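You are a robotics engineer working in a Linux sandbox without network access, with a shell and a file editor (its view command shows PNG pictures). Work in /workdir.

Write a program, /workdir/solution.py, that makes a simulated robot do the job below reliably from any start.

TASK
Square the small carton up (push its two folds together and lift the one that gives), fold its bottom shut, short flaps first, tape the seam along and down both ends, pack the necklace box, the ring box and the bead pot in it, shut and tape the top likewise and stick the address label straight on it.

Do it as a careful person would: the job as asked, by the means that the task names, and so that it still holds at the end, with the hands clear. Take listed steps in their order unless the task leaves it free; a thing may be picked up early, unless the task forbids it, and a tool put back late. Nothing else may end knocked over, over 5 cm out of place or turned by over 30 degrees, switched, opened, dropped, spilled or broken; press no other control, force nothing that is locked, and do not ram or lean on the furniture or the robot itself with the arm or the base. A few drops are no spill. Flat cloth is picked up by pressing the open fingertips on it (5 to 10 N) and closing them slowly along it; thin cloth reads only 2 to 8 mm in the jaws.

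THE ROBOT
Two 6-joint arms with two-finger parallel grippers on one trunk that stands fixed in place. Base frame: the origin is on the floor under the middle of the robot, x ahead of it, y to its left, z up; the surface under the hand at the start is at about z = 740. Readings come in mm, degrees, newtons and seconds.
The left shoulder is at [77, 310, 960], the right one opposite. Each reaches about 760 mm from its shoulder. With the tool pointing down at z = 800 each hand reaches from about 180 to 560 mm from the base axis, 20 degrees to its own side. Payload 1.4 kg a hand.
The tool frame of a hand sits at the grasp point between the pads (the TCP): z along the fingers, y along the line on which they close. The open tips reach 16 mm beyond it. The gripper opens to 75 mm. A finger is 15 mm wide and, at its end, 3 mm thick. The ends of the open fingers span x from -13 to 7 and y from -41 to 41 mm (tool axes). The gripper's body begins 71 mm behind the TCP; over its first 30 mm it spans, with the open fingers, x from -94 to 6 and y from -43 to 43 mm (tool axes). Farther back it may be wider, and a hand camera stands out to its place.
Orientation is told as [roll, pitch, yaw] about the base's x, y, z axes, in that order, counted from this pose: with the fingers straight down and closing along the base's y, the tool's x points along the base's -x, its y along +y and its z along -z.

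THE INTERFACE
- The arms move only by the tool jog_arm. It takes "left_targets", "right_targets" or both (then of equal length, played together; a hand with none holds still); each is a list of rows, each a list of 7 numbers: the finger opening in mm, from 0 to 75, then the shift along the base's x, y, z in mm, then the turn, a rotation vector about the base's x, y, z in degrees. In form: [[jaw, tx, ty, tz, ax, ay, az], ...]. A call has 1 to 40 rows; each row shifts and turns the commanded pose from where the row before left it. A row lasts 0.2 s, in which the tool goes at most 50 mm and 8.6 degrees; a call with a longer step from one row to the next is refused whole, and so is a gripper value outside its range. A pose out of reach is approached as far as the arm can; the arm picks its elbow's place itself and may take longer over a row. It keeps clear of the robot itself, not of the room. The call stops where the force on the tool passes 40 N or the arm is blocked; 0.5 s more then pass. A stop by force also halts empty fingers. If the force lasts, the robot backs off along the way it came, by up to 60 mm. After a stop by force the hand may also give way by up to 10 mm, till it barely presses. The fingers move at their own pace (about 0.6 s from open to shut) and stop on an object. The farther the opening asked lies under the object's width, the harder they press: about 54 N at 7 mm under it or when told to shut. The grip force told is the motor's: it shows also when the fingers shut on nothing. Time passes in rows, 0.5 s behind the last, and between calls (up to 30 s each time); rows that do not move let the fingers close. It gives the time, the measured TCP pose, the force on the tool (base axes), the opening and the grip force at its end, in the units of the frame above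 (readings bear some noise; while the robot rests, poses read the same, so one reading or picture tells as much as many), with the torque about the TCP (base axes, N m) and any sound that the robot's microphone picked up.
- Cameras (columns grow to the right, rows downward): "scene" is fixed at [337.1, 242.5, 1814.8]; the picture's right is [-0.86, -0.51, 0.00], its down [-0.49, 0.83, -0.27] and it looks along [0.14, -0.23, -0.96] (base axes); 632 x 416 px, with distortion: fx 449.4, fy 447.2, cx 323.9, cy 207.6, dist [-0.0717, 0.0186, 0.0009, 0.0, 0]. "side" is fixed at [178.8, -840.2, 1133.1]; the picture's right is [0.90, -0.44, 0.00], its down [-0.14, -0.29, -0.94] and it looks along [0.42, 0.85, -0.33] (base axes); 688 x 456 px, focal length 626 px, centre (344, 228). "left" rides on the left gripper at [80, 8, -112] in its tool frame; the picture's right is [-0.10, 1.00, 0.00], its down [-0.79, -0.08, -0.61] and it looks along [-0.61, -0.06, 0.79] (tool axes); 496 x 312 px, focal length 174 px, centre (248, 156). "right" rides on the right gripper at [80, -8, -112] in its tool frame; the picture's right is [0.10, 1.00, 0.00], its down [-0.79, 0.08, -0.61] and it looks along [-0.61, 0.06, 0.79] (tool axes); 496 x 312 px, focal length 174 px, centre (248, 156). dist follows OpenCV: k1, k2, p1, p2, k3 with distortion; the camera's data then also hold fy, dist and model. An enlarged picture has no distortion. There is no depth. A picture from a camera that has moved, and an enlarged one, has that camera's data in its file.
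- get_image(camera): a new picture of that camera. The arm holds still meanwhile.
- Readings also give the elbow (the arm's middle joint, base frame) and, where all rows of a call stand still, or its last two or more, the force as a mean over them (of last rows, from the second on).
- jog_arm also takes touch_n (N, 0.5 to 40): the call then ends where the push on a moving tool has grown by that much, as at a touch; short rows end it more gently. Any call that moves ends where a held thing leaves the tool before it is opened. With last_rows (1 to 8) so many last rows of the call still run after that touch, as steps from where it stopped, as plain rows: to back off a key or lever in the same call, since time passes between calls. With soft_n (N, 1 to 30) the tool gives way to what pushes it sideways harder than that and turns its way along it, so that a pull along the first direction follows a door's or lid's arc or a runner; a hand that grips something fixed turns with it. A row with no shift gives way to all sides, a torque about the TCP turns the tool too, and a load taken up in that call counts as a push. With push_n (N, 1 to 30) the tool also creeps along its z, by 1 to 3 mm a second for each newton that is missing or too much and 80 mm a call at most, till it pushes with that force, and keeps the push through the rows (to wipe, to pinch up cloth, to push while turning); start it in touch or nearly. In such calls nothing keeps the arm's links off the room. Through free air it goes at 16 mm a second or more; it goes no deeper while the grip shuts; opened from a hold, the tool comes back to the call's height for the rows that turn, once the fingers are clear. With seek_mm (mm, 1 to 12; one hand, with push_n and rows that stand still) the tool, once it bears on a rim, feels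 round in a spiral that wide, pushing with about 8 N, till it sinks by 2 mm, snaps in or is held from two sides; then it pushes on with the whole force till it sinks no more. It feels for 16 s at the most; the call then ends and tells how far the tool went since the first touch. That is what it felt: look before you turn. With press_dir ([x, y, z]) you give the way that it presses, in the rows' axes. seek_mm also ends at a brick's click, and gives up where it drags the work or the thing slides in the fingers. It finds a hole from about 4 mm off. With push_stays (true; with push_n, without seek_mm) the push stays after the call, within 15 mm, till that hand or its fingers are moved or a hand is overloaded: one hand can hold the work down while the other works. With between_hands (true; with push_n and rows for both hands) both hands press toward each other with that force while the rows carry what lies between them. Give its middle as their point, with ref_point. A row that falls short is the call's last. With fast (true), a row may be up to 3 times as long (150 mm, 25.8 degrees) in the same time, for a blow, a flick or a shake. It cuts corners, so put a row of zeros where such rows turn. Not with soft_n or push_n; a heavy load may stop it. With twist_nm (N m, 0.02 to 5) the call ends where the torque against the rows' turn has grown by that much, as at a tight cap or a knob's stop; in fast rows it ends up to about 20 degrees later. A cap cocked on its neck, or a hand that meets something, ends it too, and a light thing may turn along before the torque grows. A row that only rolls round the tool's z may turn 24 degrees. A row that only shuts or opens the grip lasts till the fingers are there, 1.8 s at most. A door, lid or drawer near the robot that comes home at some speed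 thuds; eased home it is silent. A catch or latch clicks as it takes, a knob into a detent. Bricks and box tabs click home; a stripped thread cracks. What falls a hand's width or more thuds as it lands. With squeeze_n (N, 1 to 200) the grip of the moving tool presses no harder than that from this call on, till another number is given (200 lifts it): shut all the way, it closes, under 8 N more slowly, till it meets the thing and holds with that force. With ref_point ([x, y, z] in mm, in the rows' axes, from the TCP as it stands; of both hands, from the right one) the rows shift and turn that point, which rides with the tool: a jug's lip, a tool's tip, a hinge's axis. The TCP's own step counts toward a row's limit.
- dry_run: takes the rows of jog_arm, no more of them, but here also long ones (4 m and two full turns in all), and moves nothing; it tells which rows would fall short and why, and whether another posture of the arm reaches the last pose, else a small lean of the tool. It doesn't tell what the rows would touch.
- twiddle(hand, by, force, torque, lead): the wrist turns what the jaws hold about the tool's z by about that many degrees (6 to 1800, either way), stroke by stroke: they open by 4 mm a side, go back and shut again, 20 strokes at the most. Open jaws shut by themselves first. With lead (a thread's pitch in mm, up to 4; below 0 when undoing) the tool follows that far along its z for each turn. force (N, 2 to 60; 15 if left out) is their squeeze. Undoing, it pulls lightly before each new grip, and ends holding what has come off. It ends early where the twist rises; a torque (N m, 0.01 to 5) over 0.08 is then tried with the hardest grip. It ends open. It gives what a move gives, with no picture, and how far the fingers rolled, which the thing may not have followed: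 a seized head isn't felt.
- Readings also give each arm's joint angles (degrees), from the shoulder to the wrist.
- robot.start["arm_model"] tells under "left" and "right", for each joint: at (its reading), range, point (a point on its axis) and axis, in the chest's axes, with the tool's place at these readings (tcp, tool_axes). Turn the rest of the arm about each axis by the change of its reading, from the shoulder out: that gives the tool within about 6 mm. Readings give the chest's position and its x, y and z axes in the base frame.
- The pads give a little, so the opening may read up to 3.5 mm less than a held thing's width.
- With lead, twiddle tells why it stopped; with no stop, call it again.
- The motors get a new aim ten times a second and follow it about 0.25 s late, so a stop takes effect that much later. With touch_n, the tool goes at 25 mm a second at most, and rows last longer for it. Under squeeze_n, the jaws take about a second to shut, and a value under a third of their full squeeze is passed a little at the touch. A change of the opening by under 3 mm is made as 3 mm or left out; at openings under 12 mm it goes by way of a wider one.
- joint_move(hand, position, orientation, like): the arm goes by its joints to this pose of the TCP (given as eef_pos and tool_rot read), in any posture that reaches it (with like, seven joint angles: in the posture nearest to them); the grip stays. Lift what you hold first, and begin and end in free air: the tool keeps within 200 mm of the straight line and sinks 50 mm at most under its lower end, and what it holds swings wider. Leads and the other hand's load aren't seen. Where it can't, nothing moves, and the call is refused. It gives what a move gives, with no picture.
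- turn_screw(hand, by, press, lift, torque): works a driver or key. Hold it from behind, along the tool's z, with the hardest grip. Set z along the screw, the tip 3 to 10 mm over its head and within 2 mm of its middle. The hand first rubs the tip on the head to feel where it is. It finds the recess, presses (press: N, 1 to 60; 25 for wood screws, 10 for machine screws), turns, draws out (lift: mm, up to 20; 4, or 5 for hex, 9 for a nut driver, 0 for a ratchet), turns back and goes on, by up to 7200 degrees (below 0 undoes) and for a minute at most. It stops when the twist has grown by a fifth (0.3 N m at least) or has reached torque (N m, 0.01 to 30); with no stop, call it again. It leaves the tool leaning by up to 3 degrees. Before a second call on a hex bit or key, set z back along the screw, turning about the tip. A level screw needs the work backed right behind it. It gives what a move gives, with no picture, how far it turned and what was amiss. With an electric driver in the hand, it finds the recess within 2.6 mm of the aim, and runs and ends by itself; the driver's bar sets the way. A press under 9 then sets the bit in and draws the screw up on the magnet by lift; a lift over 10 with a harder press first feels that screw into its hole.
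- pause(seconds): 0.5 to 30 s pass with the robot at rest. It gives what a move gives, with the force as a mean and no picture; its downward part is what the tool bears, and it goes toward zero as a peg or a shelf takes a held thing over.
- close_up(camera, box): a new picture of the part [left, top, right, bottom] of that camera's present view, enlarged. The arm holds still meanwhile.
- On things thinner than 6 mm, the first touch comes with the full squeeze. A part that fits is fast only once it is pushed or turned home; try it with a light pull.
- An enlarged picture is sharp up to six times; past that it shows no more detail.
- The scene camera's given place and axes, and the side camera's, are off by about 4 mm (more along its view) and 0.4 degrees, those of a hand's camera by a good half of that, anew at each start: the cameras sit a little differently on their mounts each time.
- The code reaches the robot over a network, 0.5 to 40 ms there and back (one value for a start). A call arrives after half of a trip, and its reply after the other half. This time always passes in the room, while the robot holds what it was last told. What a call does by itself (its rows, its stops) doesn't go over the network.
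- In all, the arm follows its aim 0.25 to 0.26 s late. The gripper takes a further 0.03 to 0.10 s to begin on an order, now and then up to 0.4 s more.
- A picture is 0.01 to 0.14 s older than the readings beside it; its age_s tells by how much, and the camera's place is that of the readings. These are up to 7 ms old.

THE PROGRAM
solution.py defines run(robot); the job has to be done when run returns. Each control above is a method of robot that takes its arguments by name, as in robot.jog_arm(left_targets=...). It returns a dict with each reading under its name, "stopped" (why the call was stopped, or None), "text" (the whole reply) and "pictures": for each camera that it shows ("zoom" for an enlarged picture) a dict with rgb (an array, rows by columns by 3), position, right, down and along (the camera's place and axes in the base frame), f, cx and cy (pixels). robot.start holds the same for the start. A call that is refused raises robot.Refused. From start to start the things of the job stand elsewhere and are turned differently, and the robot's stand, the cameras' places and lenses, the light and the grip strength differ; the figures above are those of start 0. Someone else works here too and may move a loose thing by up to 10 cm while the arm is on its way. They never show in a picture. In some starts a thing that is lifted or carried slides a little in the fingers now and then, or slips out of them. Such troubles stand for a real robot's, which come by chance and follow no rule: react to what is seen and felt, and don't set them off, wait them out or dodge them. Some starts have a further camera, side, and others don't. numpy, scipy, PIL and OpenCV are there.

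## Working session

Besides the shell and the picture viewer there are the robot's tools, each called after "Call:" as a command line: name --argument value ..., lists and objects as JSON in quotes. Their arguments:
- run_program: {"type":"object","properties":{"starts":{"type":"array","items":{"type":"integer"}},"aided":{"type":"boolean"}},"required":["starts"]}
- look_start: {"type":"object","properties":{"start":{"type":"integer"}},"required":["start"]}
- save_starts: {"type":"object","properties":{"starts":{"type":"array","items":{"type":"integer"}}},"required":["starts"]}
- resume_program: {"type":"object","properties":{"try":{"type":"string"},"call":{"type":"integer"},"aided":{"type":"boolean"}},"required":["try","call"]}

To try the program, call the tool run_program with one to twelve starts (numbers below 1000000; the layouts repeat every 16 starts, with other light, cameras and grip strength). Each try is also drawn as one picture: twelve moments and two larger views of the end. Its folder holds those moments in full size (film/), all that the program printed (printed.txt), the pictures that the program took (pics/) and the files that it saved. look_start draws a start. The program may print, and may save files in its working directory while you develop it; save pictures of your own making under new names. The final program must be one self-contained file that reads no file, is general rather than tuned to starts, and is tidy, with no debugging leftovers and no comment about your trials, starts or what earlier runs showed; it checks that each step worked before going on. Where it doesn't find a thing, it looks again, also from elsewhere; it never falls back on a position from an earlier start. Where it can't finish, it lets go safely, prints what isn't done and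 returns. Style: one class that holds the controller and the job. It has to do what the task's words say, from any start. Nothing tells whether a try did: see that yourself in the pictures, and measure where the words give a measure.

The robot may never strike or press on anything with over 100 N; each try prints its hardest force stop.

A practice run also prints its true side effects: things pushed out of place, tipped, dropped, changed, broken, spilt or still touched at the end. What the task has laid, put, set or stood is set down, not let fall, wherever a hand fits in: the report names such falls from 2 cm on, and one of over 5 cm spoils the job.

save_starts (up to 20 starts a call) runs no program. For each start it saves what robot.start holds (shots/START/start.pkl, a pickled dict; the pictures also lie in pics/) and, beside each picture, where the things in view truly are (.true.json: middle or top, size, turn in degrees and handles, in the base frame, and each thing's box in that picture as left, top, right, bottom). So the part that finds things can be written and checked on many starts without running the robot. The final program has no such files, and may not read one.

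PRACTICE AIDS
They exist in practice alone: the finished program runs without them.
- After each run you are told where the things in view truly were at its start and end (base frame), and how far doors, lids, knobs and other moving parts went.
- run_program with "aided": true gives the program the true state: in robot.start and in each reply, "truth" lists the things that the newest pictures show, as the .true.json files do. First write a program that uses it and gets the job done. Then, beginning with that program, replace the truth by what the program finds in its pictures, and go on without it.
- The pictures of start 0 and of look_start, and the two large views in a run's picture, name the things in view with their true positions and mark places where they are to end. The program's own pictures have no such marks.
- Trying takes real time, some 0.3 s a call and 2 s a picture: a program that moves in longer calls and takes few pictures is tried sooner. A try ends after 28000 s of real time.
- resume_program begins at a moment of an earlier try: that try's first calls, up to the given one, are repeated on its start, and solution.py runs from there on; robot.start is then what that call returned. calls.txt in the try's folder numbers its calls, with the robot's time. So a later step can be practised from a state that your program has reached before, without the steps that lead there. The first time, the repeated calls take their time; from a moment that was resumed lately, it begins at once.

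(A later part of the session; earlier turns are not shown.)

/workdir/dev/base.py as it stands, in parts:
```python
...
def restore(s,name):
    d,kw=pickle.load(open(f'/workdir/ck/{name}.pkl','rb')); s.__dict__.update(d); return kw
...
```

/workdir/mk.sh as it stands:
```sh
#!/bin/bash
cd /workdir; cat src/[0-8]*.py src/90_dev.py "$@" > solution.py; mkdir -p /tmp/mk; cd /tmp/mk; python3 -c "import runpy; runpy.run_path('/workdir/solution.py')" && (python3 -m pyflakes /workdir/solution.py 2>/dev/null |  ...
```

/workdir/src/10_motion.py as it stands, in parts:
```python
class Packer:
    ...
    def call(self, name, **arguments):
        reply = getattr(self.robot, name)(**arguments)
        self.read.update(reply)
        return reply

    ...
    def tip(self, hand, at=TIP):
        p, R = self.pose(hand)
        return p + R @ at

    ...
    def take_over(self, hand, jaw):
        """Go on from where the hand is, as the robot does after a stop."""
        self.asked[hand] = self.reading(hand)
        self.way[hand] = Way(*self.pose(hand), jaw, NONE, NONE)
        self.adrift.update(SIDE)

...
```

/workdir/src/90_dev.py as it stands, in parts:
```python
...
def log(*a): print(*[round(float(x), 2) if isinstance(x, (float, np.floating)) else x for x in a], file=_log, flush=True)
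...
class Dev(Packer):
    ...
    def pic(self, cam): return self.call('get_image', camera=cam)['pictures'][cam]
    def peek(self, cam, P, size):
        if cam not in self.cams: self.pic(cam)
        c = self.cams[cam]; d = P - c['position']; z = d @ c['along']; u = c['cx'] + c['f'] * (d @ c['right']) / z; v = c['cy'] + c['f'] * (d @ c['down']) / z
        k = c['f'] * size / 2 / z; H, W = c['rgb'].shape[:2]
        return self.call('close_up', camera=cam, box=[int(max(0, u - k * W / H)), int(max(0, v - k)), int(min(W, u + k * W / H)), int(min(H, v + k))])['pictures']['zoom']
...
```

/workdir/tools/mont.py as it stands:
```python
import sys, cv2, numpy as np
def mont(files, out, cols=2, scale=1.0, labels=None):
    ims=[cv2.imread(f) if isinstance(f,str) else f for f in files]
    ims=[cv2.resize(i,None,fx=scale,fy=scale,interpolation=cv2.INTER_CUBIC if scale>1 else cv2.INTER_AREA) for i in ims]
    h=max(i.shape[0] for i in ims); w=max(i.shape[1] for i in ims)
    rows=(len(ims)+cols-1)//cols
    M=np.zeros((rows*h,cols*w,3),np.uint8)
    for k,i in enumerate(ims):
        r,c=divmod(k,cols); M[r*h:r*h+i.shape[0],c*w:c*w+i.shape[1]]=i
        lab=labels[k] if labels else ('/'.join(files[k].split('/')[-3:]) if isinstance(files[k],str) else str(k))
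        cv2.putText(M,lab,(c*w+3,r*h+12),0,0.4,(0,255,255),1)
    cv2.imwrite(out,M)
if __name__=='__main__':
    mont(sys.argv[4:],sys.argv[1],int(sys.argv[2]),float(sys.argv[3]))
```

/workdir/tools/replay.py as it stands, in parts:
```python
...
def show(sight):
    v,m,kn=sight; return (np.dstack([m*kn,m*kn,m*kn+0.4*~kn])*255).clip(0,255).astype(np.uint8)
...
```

View /workdir/view/a.png

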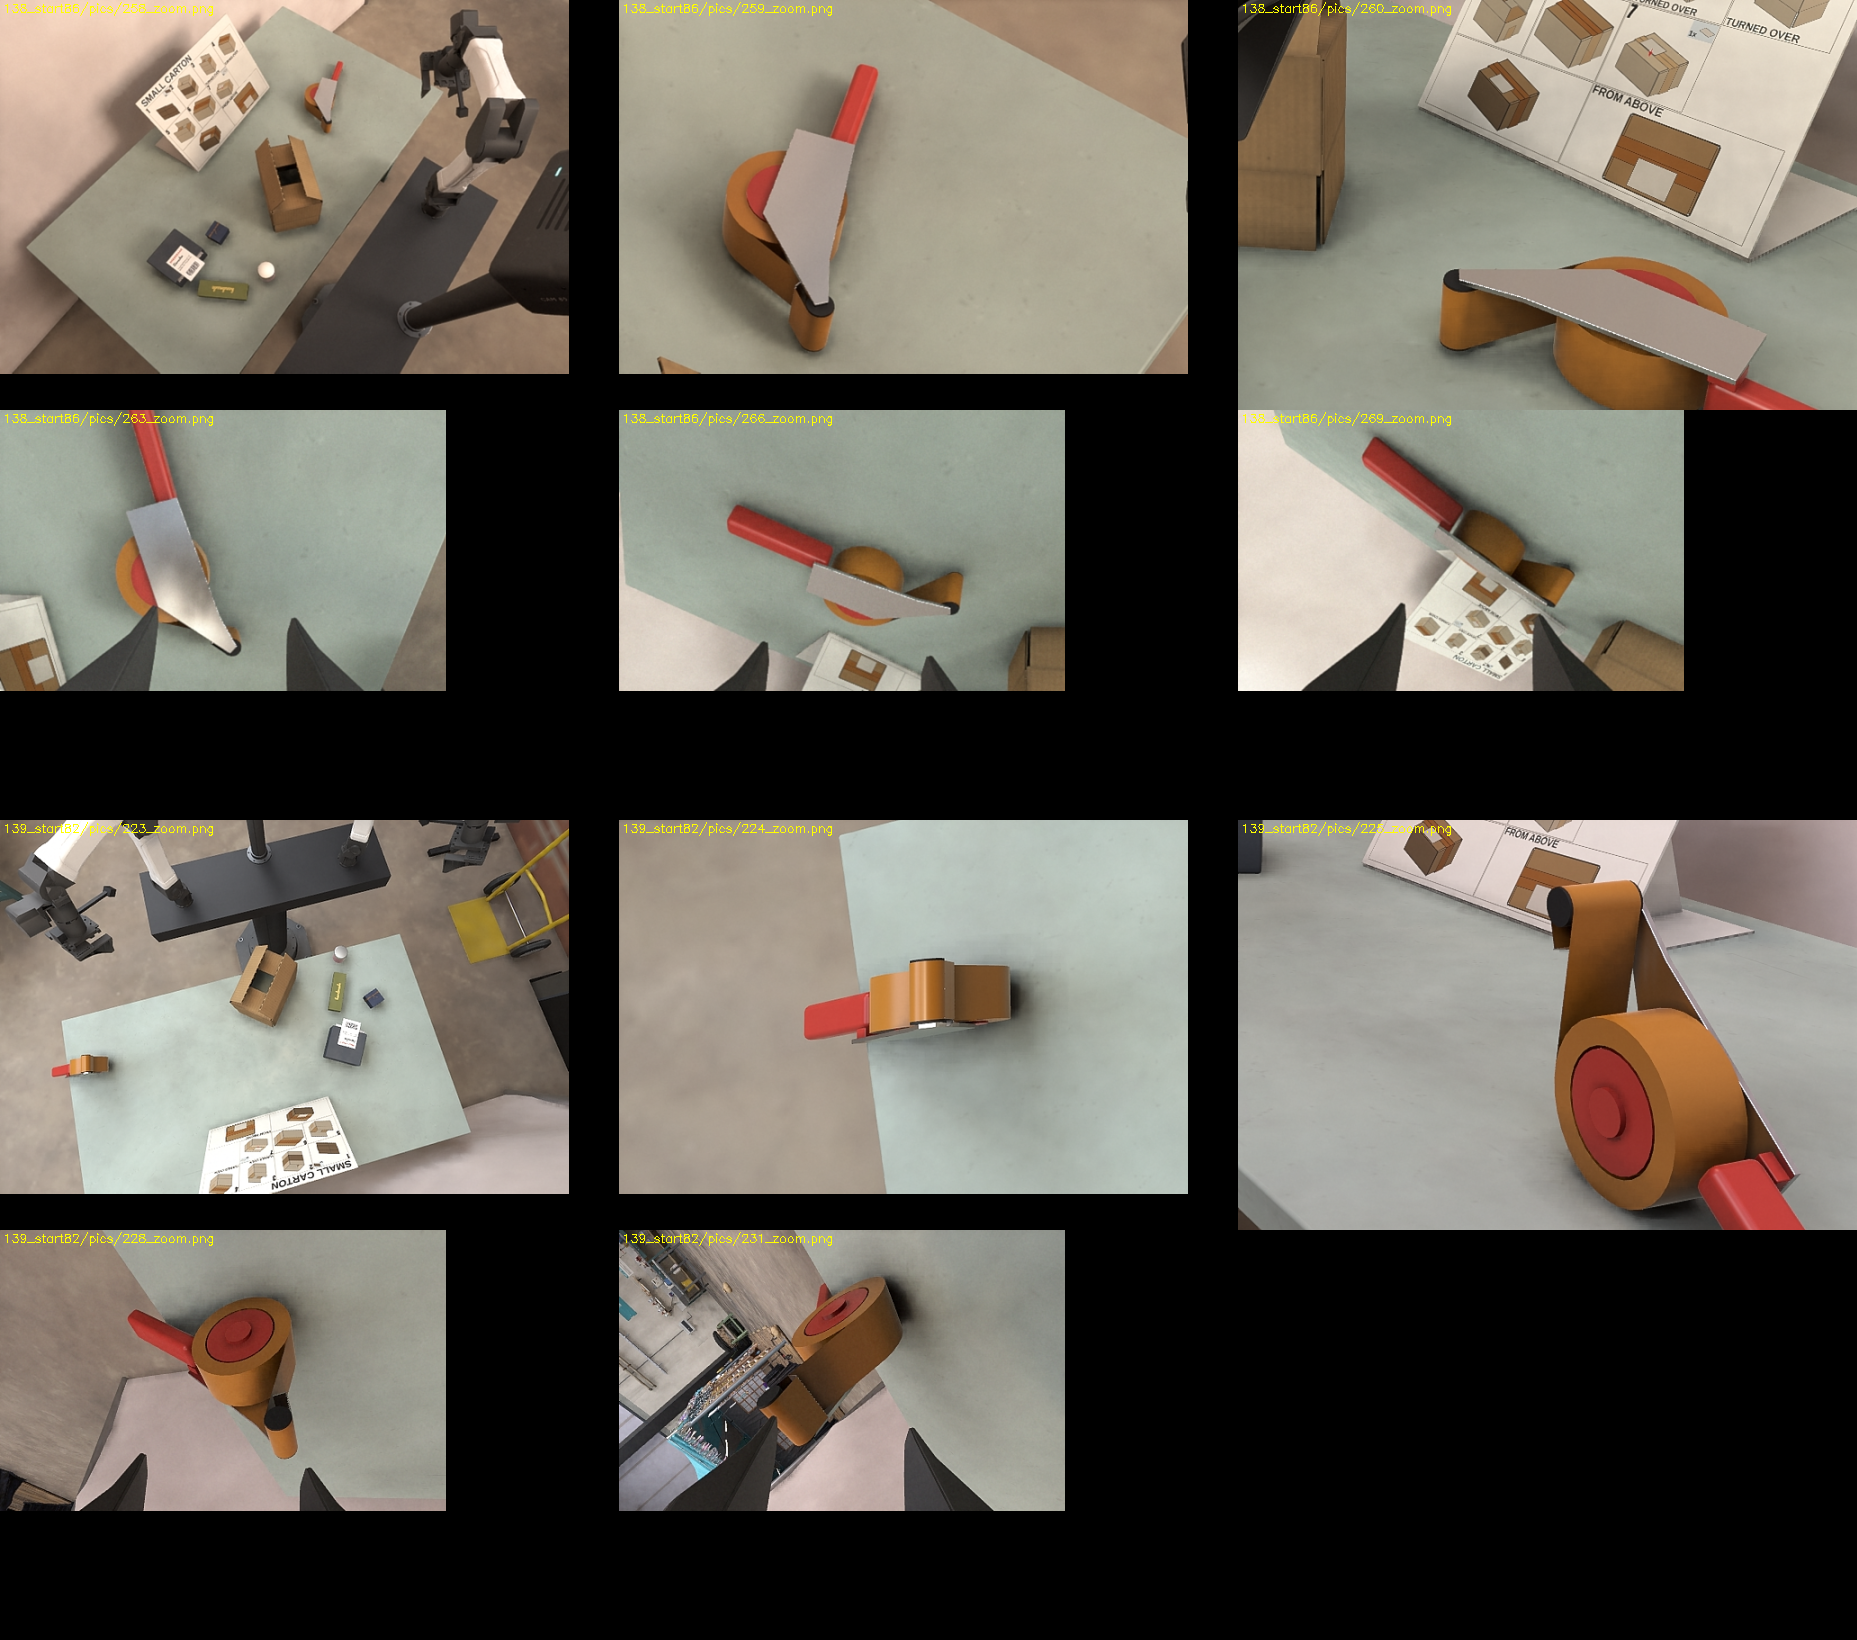

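```bash
cd /workdir; cat > dev/x.py <<'EOF'
def main(c,n):
    r=dict(c.read); c.restore('137_89_43'); c.read.update(r); c.take_over('right',55)
    c.show('at'); log(c.skew['right'], c.read['right_ft_force'])
    P=c.tip('right')
    c.pic('right'); c.peek('right',P,150); c.peek('scene',P,250)
    if 'side' in c.cams: c.peek('side',P,200)
    log(c.truth.get('red tape gun'))
    for jaw in (45,35,28,20,0):
        try: r=c.call('jog_arm',right_targets=[[jaw,0,0,0,0,0,0]]*2); log(jaw,r['right_width'],r['right_ft_force'],r['right_eef_pos'],r['right_grip_force'])
        finally: c.peek('right',P,150)
EOF
./mk.sh dev/x.py
```

```text
built
```

Call:
resume_program --try "137_start89" --call 50 --aided true

```text
start 89: the program ran to its end; ended at 91 s after 14 calls; force stops 0; side effects: order gun is still touched; picture: runs/140_start89/film.png
truly, at the start (base frame, mm): small carton middle [432.0, -261.0, 742.0], turned -61.0 degrees; necklace box middle [372.0, 102.0, 753.0], turned 171.0 degrees; small carton inside top [393.0, -283.0, 813.0], turned -61.0 degrees; ring box middle [407.0, -34.0, 758.0], turned -20.0 degrees; bead pot middle [523.0, -90.0, 767.0], turned 96.0 degrees; address label middle [583.0, 46.0, 815.0], turned -111.0 degrees; small carton left bottom flap middle [345.0, -275.0, 748.0], turned to 0.0 degrees (shut 90.0, open 0.0); small carton front bottom flap middle [356.0, -303.0, 742.0], turned to 0.0 degrees (shut 90.0, open 0.0); small carton left wall middle [417.0, -235.0, 748.0], turned to 2.0 degrees (shut 90.0, open 0.0); small carton left top flap middle [489.0, -195.0, 748.0], turned to 0.0 degrees (shut 90.0, open 0.0); small carton front top flap middle [507.0, -219.0, 742.0], turned to 0.0 degrees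 (shut 90.0, open 0.0); small carton back bottom flap middle [424.0, -425.0, 751.0], turned to 0.0 degrees (shut 90.0, open 0.0); small carton back wall middle [500.0, -383.0, 751.0], turned to 178.0 degrees (shut 90.0, open 0.0); small carton right bottom flap middle [442.0, -450.0, 744.0], turned to -0.0 degrees (shut 90.0, open 0.0); small carton right wall middle [514.0, -410.0, 744.0], turned to 2.0 degrees (shut 90.0, open 0.0); small carton back top flap middle [575.0, -341.0, 751.0], turned to 0.0 degrees (shut 90.0, open 0.0)
truly, at the end (base frame, mm): small carton middle [432.0, -261.0, 742.0], turned -61.0 degrees; necklace box middle [372.0, 102.0, 753.0], turned 171.0 degrees; small carton inside top [393.0, -283.0, 813.0], turned -61.0 degrees; ring box middle [407.0, -34.0, 758.0], turned -20.0 degrees; bead pot middle [523.0, -90.0, 767.0], turned 96.0 degrees; address label middle [583.0, 46.0, 815.0], turned -111.0 degrees; red tape gun middle [450.0, -613.0, 769.0], turned 6.0 degrees; small carton right bottom flap middle [442.0, -450.0, 744.0], turned to -0.0 degrees (shut 90.0, open 0.0); small carton back bottom flap middle [424.0, -425.0, 751.0], turned to 0.0 degrees (shut 90.0, open 0.0); small carton right wall middle [514.0, -410.0, 744.0], turned to 2.0 degrees (shut 90.0, open 0.0); small carton back wall middle [500.0, -383.0, 751.0], turned to 178.0 degrees (shut 90.0, open 0.0); small carton front bottom flap middle [356.0, -303.0, 742.0], turned to 0.0 degrees (shut 90.0, open 0.0); small carton back top flap middle [575.0, -341.0, 751.0], turned to 0.0 degrees (shut 90.0, open 0.0); small carton left bottom flap middle [345.0, -275.0, 748.0], turned to 0.0 degrees (shut 90.0, open 0.0); small carton left wall middle [417.0, -235.0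, 748.0], turned to 2.0 degrees (shut 90.0, open 0.0); small carton front top flap middle [507.0, -219.0, 742.0], turned to 0.0 degrees (shut 90.0, open 0.0)
truly, parts that move: small carton left bottom flap turns from 90 (shut) to 0 (open) degrees: 0 at the start, 0 to 0 on the way, 0 at the end; small carton front bottom flap turns from 90 (shut) to 0 (open) degrees: 0 at the start, 0 to 0 on the way, 0 at the end; small carton left wall turns from 90 (shut) to 0 (open) degrees: 2 at the start, 2 to 2 on the way, 2 at the end; small carton left top flap turns from 90 (shut) to 0 (open) degrees: 0 at the start, 0 to 0 on the way, 0 at the end; small carton front top flap turns from 90 (shut) to 0 (open) degrees: 0 at the start, 0 to 0 on the way, 0 at the end; small carton back bottom flap turns from 90 (shut) to 0 (open) degrees: 0 at the start, 0 to 0 on the way, 0 at the end; small carton back wall turns from 90 (shut) to 0 (open) degrees: 178 at the start, 178 to 178 on the way, 178 at the end; small carton right bottom flap turns from 90 (shut) to 0 (open) degrees: -0 at the start, -0 to -0 on the way, -0 at the end
```

```bash
cd /workdir; cat runs/140*/log.txt | cut -c1-300; python3 tools/mont.py view/a.png 3 0.9 $(ls runs/140*/pics/*zoom.png | tail -8)
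```

```text
#43 at l tip=[233.6 533.7 982.5] err=[ 2.3 -0.  -2.7] dr=0.2 F=[-0.6 -0.7  0.2] want=[0. 0. 0.] w=75.0 q=[-55.  -5. 104.  61.  88.  -4.]
#43 at r tip=[ 409.9 -635.   745.4] err=[-0.  0.  0.] dr=0.0 F=[ 0.3 -0.  -0.6] want=[0. 0. 0.] w=55.0 q=[-46.  51.  82.  32.  75. -51.]
[-0.4 -0.2  0.3  2.6 -0.6  0.2 13.1  0.7 -1.   5.2 -0.4 -0.1] [-0.3, 0.0, 0.6]
{'name': 'red tape gun', 'centre': [449.0, -613.0, 769.0], 'size': [307.0, 125.0, 58.0], 'yaw': 5.0, 'tilt': 0, 'foot_top_z': [740.0, 798.0], 'handles': [[357.0, -638.0, 769.0]], 'n': 47}
45 45.0 [0.5, 0.2, 2.1] [400.7, -644.2, 762.2] 0.4
35 35.0 [0.3, -0.2, 0.6] [400.9, -644.0, 762.0] 0.2
28 28.0 [-0.1, 0.4, 0.6] [401.4, -644.6, 762.1] 0.4
20 22.0 [-1.7, -0.3, 0.3] [402.0, -645.0, 762.4] 16.8
0 21.8 [-0.8, -0.5, 1.2] [401.9, -645.1, 762.4] 55.2
END cpu 0.08
```

View /workdir/view/a.png

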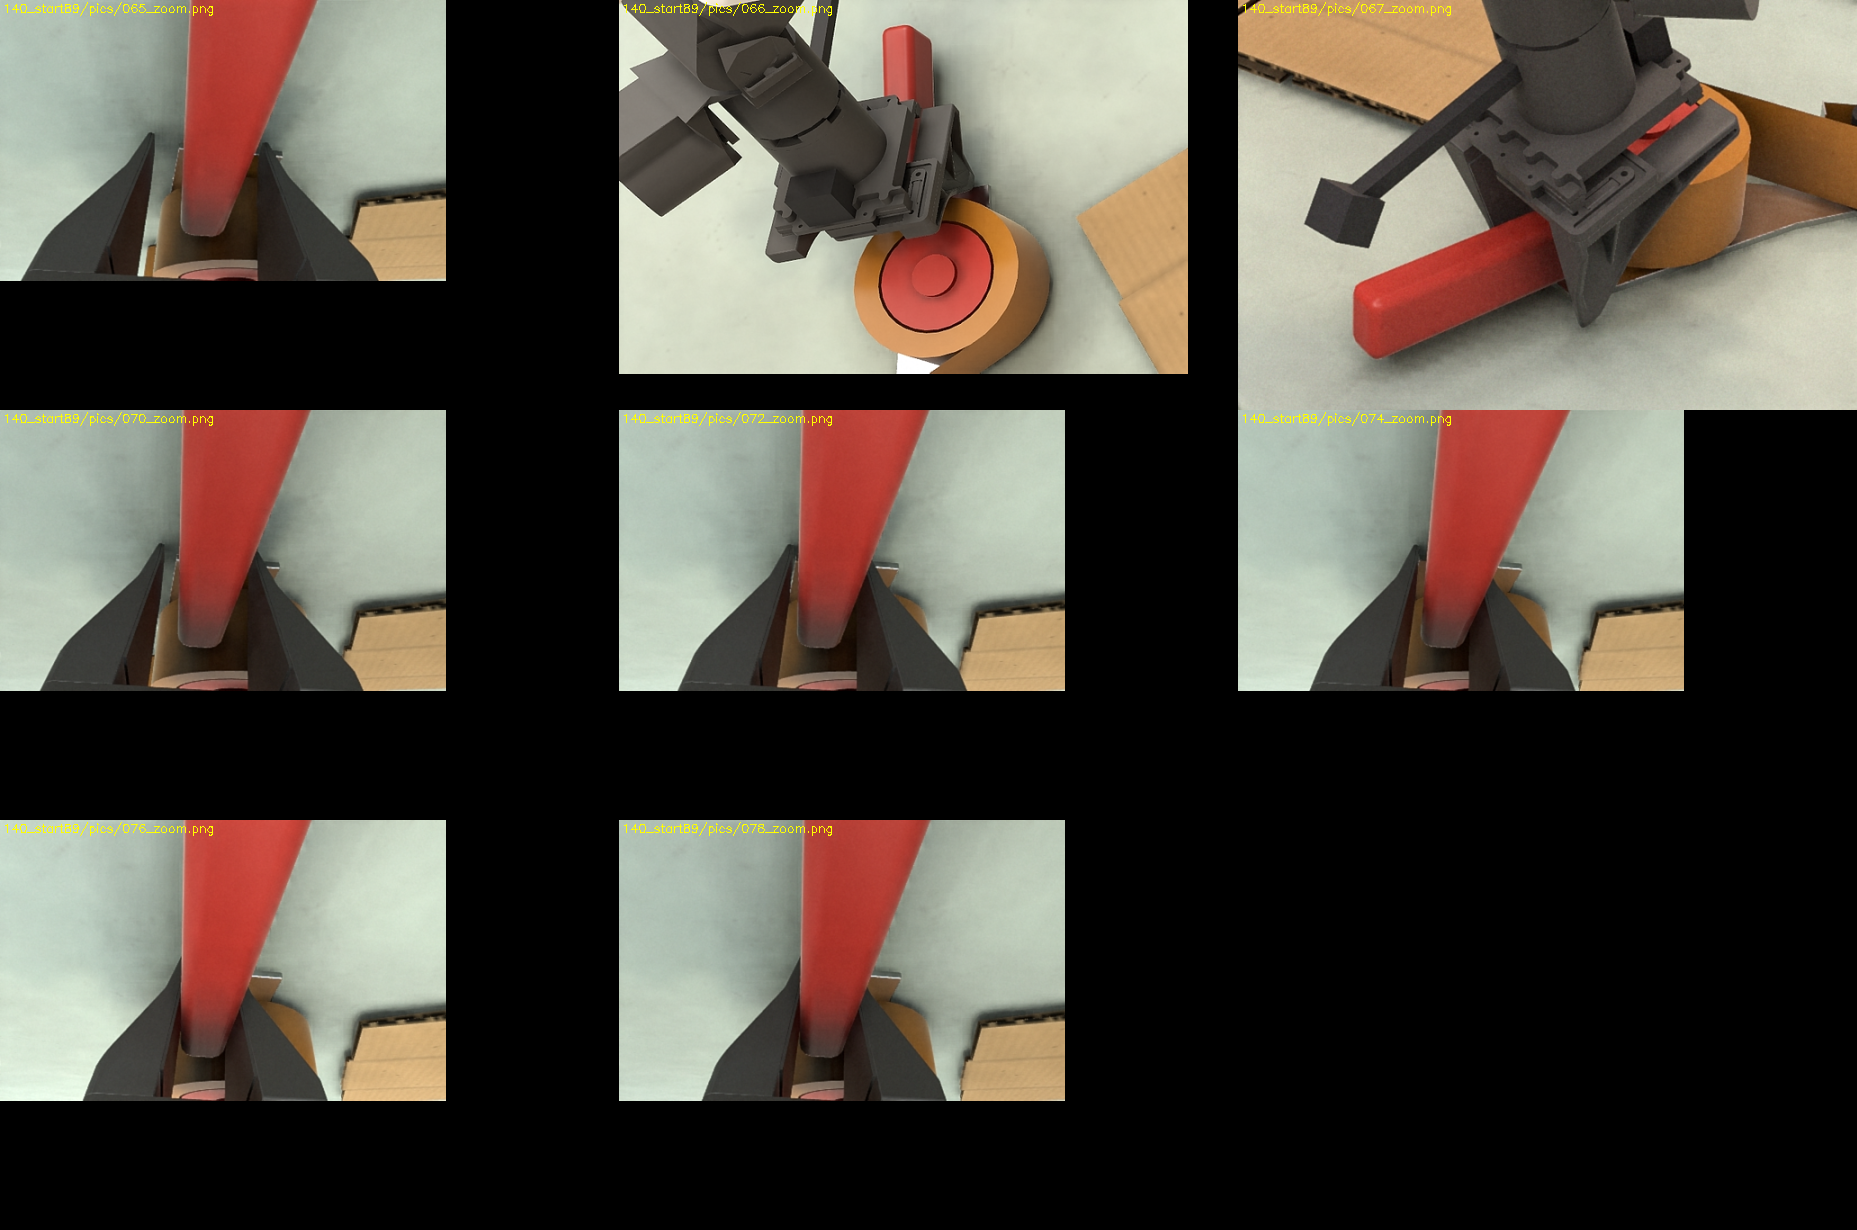

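```bash
cd /workdir && wc -l src/*.py && cat src/00_head.py src/05_sight.py
```

```text
   210 src/00_head.py
    99 src/05_sight.py
   134 src/06_things.py
   243 src/10_motion.py
   271 src/20_look.py
   117 src/30_goods.py
   144 src/40_square.py
   217 src/50_carton.py
    78 src/55_pack.py
   180 src/60_tape.py
   114 src/70_label.py
   102 src/80_job.py
   114 src/90_dev.py
  2023 total
"""Squares a carton up, shuts and tapes its bottom, packs it, shuts and tapes its top and labels it.

Units are mm, degrees and newtons, in the robot's base frame as the scene camera sees it.
"""
import re
from collections import Counter, namedtuple
from functools import partial
from itertools import product

import cv2
import numpy as np
from scipy.optimize import least_squares
from scipy.spatial.transform import Rotation

X, Y, Z = np.eye(3)
NONE = np.zeros(3)
TABLE = 740.0
DOWN = np.diag([-1.0, 1.0, -1.0])           # tool axes with the fingers straight down
TIP = np.array([0.0, 0.0, 16.0])            # the fingertips in the tool's frame
TIPS = np.array(list(product((-8, 7), (-3, 3), (16,))), float)     # their corners, when they are shut
NIB = np.array([-8.0, -37.5, 16.0])         # the corner of an open finger that catches the flat carton's fold
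LENS = np.array([80.0, 0.0, -112.0])        # a hand's camera in the tool's frame
SIDE = {"left": 1, "right": -1}
OTHER = {"left": "right", "right": "left"}

# The arms: link lengths, joint ranges and joint stiffness (N m / rad).
UPPER, FORE, LINK = 264.0, np.hypot(245, 60), 74.0
BEND = np.degrees(np.arctan2(60, 245))
HAND = np.array([44.0, 0.0, 166.3])
RANGE = np.array([[-148, 173], [-88, 118], [2, 175], [-88, 88], [2, 178], [-118, 118]], float)
STIFF = np.array([80.0, 80.0, 80.0, 10.0, 10.0, 10.0])
LAG = 105.0         # how far a command may lie beyond the tool without the arm's being taken for blocked
# How far an arm may differ from its readings: six joint zeros, its base's place and its camera's place.
SKEW_SPREAD = np.array([0.7, 0.4, 0.5, 2.5, 1.5, 3.0, 15, 12, 4, 2.5, 2.5, 2.5])

# Where a hand is wanted: TCP, tool axes, opening, and the force and the torque about the TCP that it exerts.
Way = namedtuple("Way", "p R jaw force torque")
# A block: its middle, its axes and half of its size.
Block = namedtuple("Block", "p R half")
# A picture: the camera, three colour maps (logarithms, 0 on the table top) and where the robot hides nothing.
View = namedtuple("View", "p R f centre red yellow light free")

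TRUNK = Block(np.zeros(3), np.eye(3), np.array([182.0, 600, 892]))          # what the robot keeps its hands out of
BULK = np.array([(0, 0, 16), *product((6, -94), (-43, 43), (-71, -101)), *product((-14, -74), (-30, 30), (-195,)),
                 *product((80,), (-15, 15), (-112,))], float)               # the hand's outermost points


class Trouble(Exception):
    """A step has failed."""


# -------------------------------------------------------------------- geometry

def vec(*values):
    return np.array(values, float)


def norm(v):
    return np.linalg.norm(v, axis=-1)


def unit(v):
    return v / norm(v)


def sin(degrees):
    return np.sin(np.radians(degrees))


def cos(degrees):
    return np.cos(np.radians(degrees))


def heading(v):
    return np.degrees(np.arctan2(v[1], v[0]))


def level(degrees):
    """The level direction with this heading."""
    return vec(cos(degrees), sin(degrees), 0)


def nearest(angle, to, period=360):
    return to + (angle - to + period / 2) % period - period / 2


def turn(axis, degrees=1.0):
    """The matrix of a turn about an axis, or of a rotation vector in degrees."""
    return cv2.Rodrigues(np.radians(np.asarray(axis, float) * degrees))[0]


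def turn_vector(R):
    return np.degrees(Rotation.from_matrix(R).as_rotvec())


def axes(z, x):
    """Tool axes with the fingers along z and the camera's side towards x."""
    z = unit(z)
    x = unit(x - z * (x @ z))
    return np.column_stack([x, np.cross(z, x), z])


def grid(xs, ys, zs):
    return np.array(list(product(xs, ys, zs)), float)


def grown(points, by):
    return (points[:, None] + grid(*[(-by, by)] * 3)).reshape(-1, 3)


def corners(block, grow=0.0):
    return block.p + (grid(*[(-1, 1)] * 3) * (block.half + grow)) @ block.R.T


def around(points, yaw):
    """The upright block, turned by yaw, that holds some points."""
    R = turn(Z, yaw)
    low, high = (points @ R).min(axis=0), (points @ R).max(axis=0)
    return Block(R @ (low + high) / 2, R, (high - low) / 2)


def outside(points, block):
    """How far the nearest of some points lies outside a block (below 0: inside)."""
    beyond = np.abs((points - block.p) @ block.R) - block.half
    return (norm(np.maximum(beyond, 0)) + np.minimum(beyond.max(axis=1), 0)).min()


# -------------------------------------------------------------------- the arms

def joints_for(hand, p, R):
    """The joint angles for a tool pose."""
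    side = SIDE[hand]
    wrist = p - R @ HAND - vec(60, 300 * side, 960)
    swing = heading(wrist)
    local = turn(Z, -swing) @ R
    pitch = np.degrees(np.arctan2(-local[2, 2], local[0, 2]))
    yaw = np.degrees(np.arcsin(np.clip(local[1, 2], -1, 1)))
    rest = (turn(Y, pitch) @ turn(Z, yaw)).T @ local
    roll = np.degrees(np.arctan2(rest[2, 1], rest[1, 1]))
    out, up = np.hypot(*wrist[:2]) - 20 - LINK * cos(pitch), wrist[2] + LINK * sin(pitch)
    elbow = np.degrees(np.arccos(np.clip((out ** 2 + up ** 2 - UPPER ** 2 - FORE ** 2) / (2 * UPPER * FORE), -1, 1)))
    shoulder = np.degrees(np.arctan2(out, up) - np.arctan2(FORE * sin(elbow), UPPER + FORE * cos(elbow)))
    return vec(-side * swing, shoulder, elbow + BEND, pitch - (shoulder + elbow + BEND - 90), 90 + side * yaw, -side * roll)


def chain(hand, q):
    """Points on the six joints' axes, those axes, the TCP and the tool axes at some joint angles."""
    side = SIDE[hand]
    base, R1 = vec(60, 300 * side, 960), turn(Z, -side * q[0])
    shoulder = base + R1 @ vec(20, 0, 0)
    elbow = shoulder + R1 @ turn(Y, q[1]) @ vec(0, 0, UPPER)
    R3 = R1 @ turn(Y, q[1] + q[2] - 90)
    fourth = elbow + R3 @ vec(245, 0, 60)
    R4 = R3 @ turn(Y, q[3])
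    wrist = fourth + R4 @ vec(LINK, 0, 0)
    R = R4 @ turn(Z, side * (q[4] - 90)) @ turn(X, -side * q[5]) @ turn(Y, 90)
    points = np.array([base, shoulder, elbow, fourth, wrist, wrist])
    hinges = np.array([-side * Z, R1[:, 1], R1[:, 1], R1[:, 1], side * R4[:, 2], -side * R[:, 2]])
    return points, hinges, wrist + R @ HAND, R


def leeway(hand, q):
    """About how many degrees a posture keeps from the joints' ends, a stretched elbow and the robot's trunk."""
    points, _, p, R = chain(hand, q)
    trunk = min(outside(p + BULK @ R.T, TRUNK), outside(points[3:5], TRUNK) - 30)
    return min((q - RANGE[:, 0]).min(), (RANGE[:, 1] - q).min(), (q[2] - BEND - 12) / 2, trunk / 2.5)


def spine(hand, q):
    """Points along the middle of an arm, from the shoulder into the hand."""
    points, _, p, R = chain(hand, q)
    knots = [*points[1:5], p + R @ vec(0, 0, -86)]
    return np.vstack([np.linspace(a, b, count) for a, b, count in zip(knots, knots[1:], (8, 12, 4, 5))])


def hand_parts(jaw):
    """The fingers, the gripper's body, its motor and the camera as convex parts in the tool's frame."""
    sections = ((-8, 16, 3), (-25, -5, 7), (-60, -35, 15), (-100, -52, 24), (-94, -71, 24))
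    fingers = [np.vstack([grid((7, x / 2, x), (s * jaw / 2, s * (jaw / 2 + thick)), (z,)) for x, z, thick in sections])
               for s in (1, -1)]
    return fingers + [grid(range(-94, 7, 20), (-43, -14, 14, 43), (-71, -101)), grid((-14, -74), (-30, 30), (-130, -166, -195)),
                      grid((10, 40, 68, 92), (-20, 20), (-100, -124))]


def wrist_motor(hand, p, R):
    """Points of the motor that stands out from the wrist at a tool pose."""
    wrist = p - R @ HAND
    aside = level(heading(wrist - vec(60, 300 * SIDE[hand], 0)) + 90)
    out = unit(np.cross(R[:, 2], aside))
    return wrist + grid((50, 100), (-27, 27), (-27, 27)) @ np.array([out, aside, np.cross(out, aside)])


def touch(point, R, jaw=0.0, push=NONE, at=TIP):
    """The way that brings the tool's point `at` to a point and pushes there."""
    lever = R @ at
    return Way(point - lever, R, jaw, np.asarray(push, float), np.cross(lever, push) / 1000)


def grasp_axes(side, tilt=0.0, lean=0.0):
    """Tool axes for a grip from above with the camera on a side; a tilt takes the hand away from that side."""
    R = axes(-Z, side)
    return turn(R[:, 0], lean) @ turn(R[:, 1], tilt) @ R


def between(a, b, share):
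    R = turn(turn_vector(b.R @ a.R.T), share) @ a.R
    return Way(a.p + (b.p - a.p) * share, R, b.jaw, a.force + (b.force - a.force) * share,
               a.torque + (b.torque - a.torque) * share)


# -------------------------------------------------------------------- pictures

def project(view, points):
    local = (points - view.p) @ view.R
    return local[..., :2] / np.maximum(local[..., 2:], 5) * view.f + view.centre


def on_level(view, pixel, z=TABLE):
    """The point at a height that a pixel shows."""
    ray = view.R @ vec(*(pixel - view.centre) / view.f, 1)
    return view.p + ray * (z - view.p[2]) / ray[2]


def nudged(view, change):
    """The same picture, as taken by a camera that is shifted and turned."""
    return view._replace(p=view.p + change[:3], R=turn(change[3:]) @ view.R)


def sample(view, image, points):
    """The values of an image at a sheet of points in the room."""
    where = (project(view, points) - 0.5).astype(np.float32)
    return cv2.remap(image.astype(np.float32), where[..., 0], where[..., 1], cv2.INTER_LINEAR)


def silhouette(view, parts, window=None, fine=1):
    """The share of each pixel that convex parts cover; the window is (left, top, columns, rows, pixel size)."""
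    left, top, columns, rows, size = window or (0, 0, *view.light.shape[::-1], 1)
    canvas = np.zeros((rows * fine, columns * fine), np.uint8)
    for part in parts:
        points = np.clip((project(view, part) - (left, top)) * fine / size - 0.5, -8000, 8000)
        cv2.fillConvexPoly(canvas, cv2.convexHull(np.round(points * 16).astype(np.int32)), 255, cv2.LINE_8, 4)
    return cv2.resize(canvas, (columns, rows), interpolation=cv2.INTER_AREA).astype(np.float32) / 255


def search(sight, shape, guess, yaws, region):
    """The pose, within a region of the table, at which a shape covers a mask best."""
    view, mask, known = sight
    rows, columns = np.array(mask.shape) // 2
    evidence = cv2.resize((mask * known + 0.3 * ~known).astype(np.float32), (columns, rows), interpolation=cv2.INTER_AREA)
    allowed = silhouette(view, region, (0, 0, columns, rows, 2)) > 0
    anchor = project(view, vec(*guess[:2], TABLE))
    best = (-np.inf, guess)
    for yaw in yaws:
        parts = shape([*guess[:2], yaw, *guess[3:]])
        radius = min(int(np.abs(project(view, np.vstack(parts)) - anchor).max() / 2) + 5, columns)
        cover = silhouette(view, parts, (*(anchor - 2 * radius - 1), 2 * radius + 1, 2 * radius + 1, 2))
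        rim = cv2.dilate(cover, np.ones((7, 7))) - cover
        score = cv2.filter2D(evidence, -1, cover / (cover.sum() + 1) - 0.5 * rim / (rim.sum() + 1), borderType=cv2.BORDER_CONSTANT)
        _, top, _, pixel = cv2.minMaxLoc(np.where(allowed, score, -1))
        if top > best[0]:
            best = (top, [*on_level(view, 2 * vec(*pixel) + 1)[:2], yaw, *guess[3:]])
    return vec(*best[1])


def fit(sights, shape, guess, spread, blurs=(7, 4, 2, 1, 1), moved=lambda view, x: view):
    """Fit the silhouette of shape(x) to masks; a sight is a view, a mask and where that mask can be trusted.

    Those numbers of x that have no spread are kept. Gives x, its information matrix, and the share of the silhouette that is wrong
    or could not be seen."""
    guess, spread = np.array(guess, float), np.maximum(np.pad(spread, (0, len(guess) - len(spread))), 1e-6)
    crops = []
    for view, mask, known in sights:
        points = project(view, np.vstack(shape(guess)))
        extent = np.ptp(points, axis=0).max()
        low = np.maximum(points.min(axis=0) - 0.25 * extent - 6, 0).astype(int)
        high = np.minimum(points.max(axis=0) + 0.25 * extent + 6, mask.shape[::-1]).astype(int)
        size = max(1, round((high - low).max() / 220))
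        columns, rows = (high - low) // size
        if min(columns, rows) > 8:
            cut = np.s_[low[1]:low[1] + rows * size, low[0]:low[0] + columns * size]
            crops.append((view, (*low, columns, rows, size), *(
                cv2.resize(image[cut].astype(np.float32), (columns, rows), interpolation=cv2.INTER_AREA)
                for image in (mask * known, known))))
    if not crops:
        return guess, np.diag(spread ** -2), 1.0

    def misfit(x, blur):
        parts = shape(x)
        return np.concatenate([
            cv2.GaussianBlur(silhouette(moved(view, x), parts, window, 4) * known - mask, (0, 0), blur)
            [::blur, ::blur].ravel() for view, window, mask, known in crops]) * blur ** 1.5

    x, free = guess.copy(), spread > 1e-5
    for blur in blurs:
        for _ in range(3):
            miss, steps = misfit(x, blur), spread * 0.02 * (blur + 1)
            slopes = np.column_stack([misfit(x + step, blur) - misfit(x - step, blur) if step.max() > 1e-5 else 0 * miss
                                      for step in np.diag(steps)]) / (2 * steps)
            information = slopes.T @ slopes + np.diag(spread ** -2)
            x -= free * np.linalg.solve(information, slopes.T @ miss + (x - guess) / spread ** 2)
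    wrong = seen = whole = 0.0
    for view, window, mask, known in crops:
        cover = silhouette(moved(view, x), shape(x), window, 4)
        close = cv2.blur(cover, (max(window[2:4]) // 10,) * 2) > 0.01
        wrong += np.abs(cover * known - mask)[close].sum()
        seen, whole = seen + (cover * known).sum(), whole + cover.sum()
    return x, information, wrong / seen if seen > 0.3 * whole > 0 else 1.0
```

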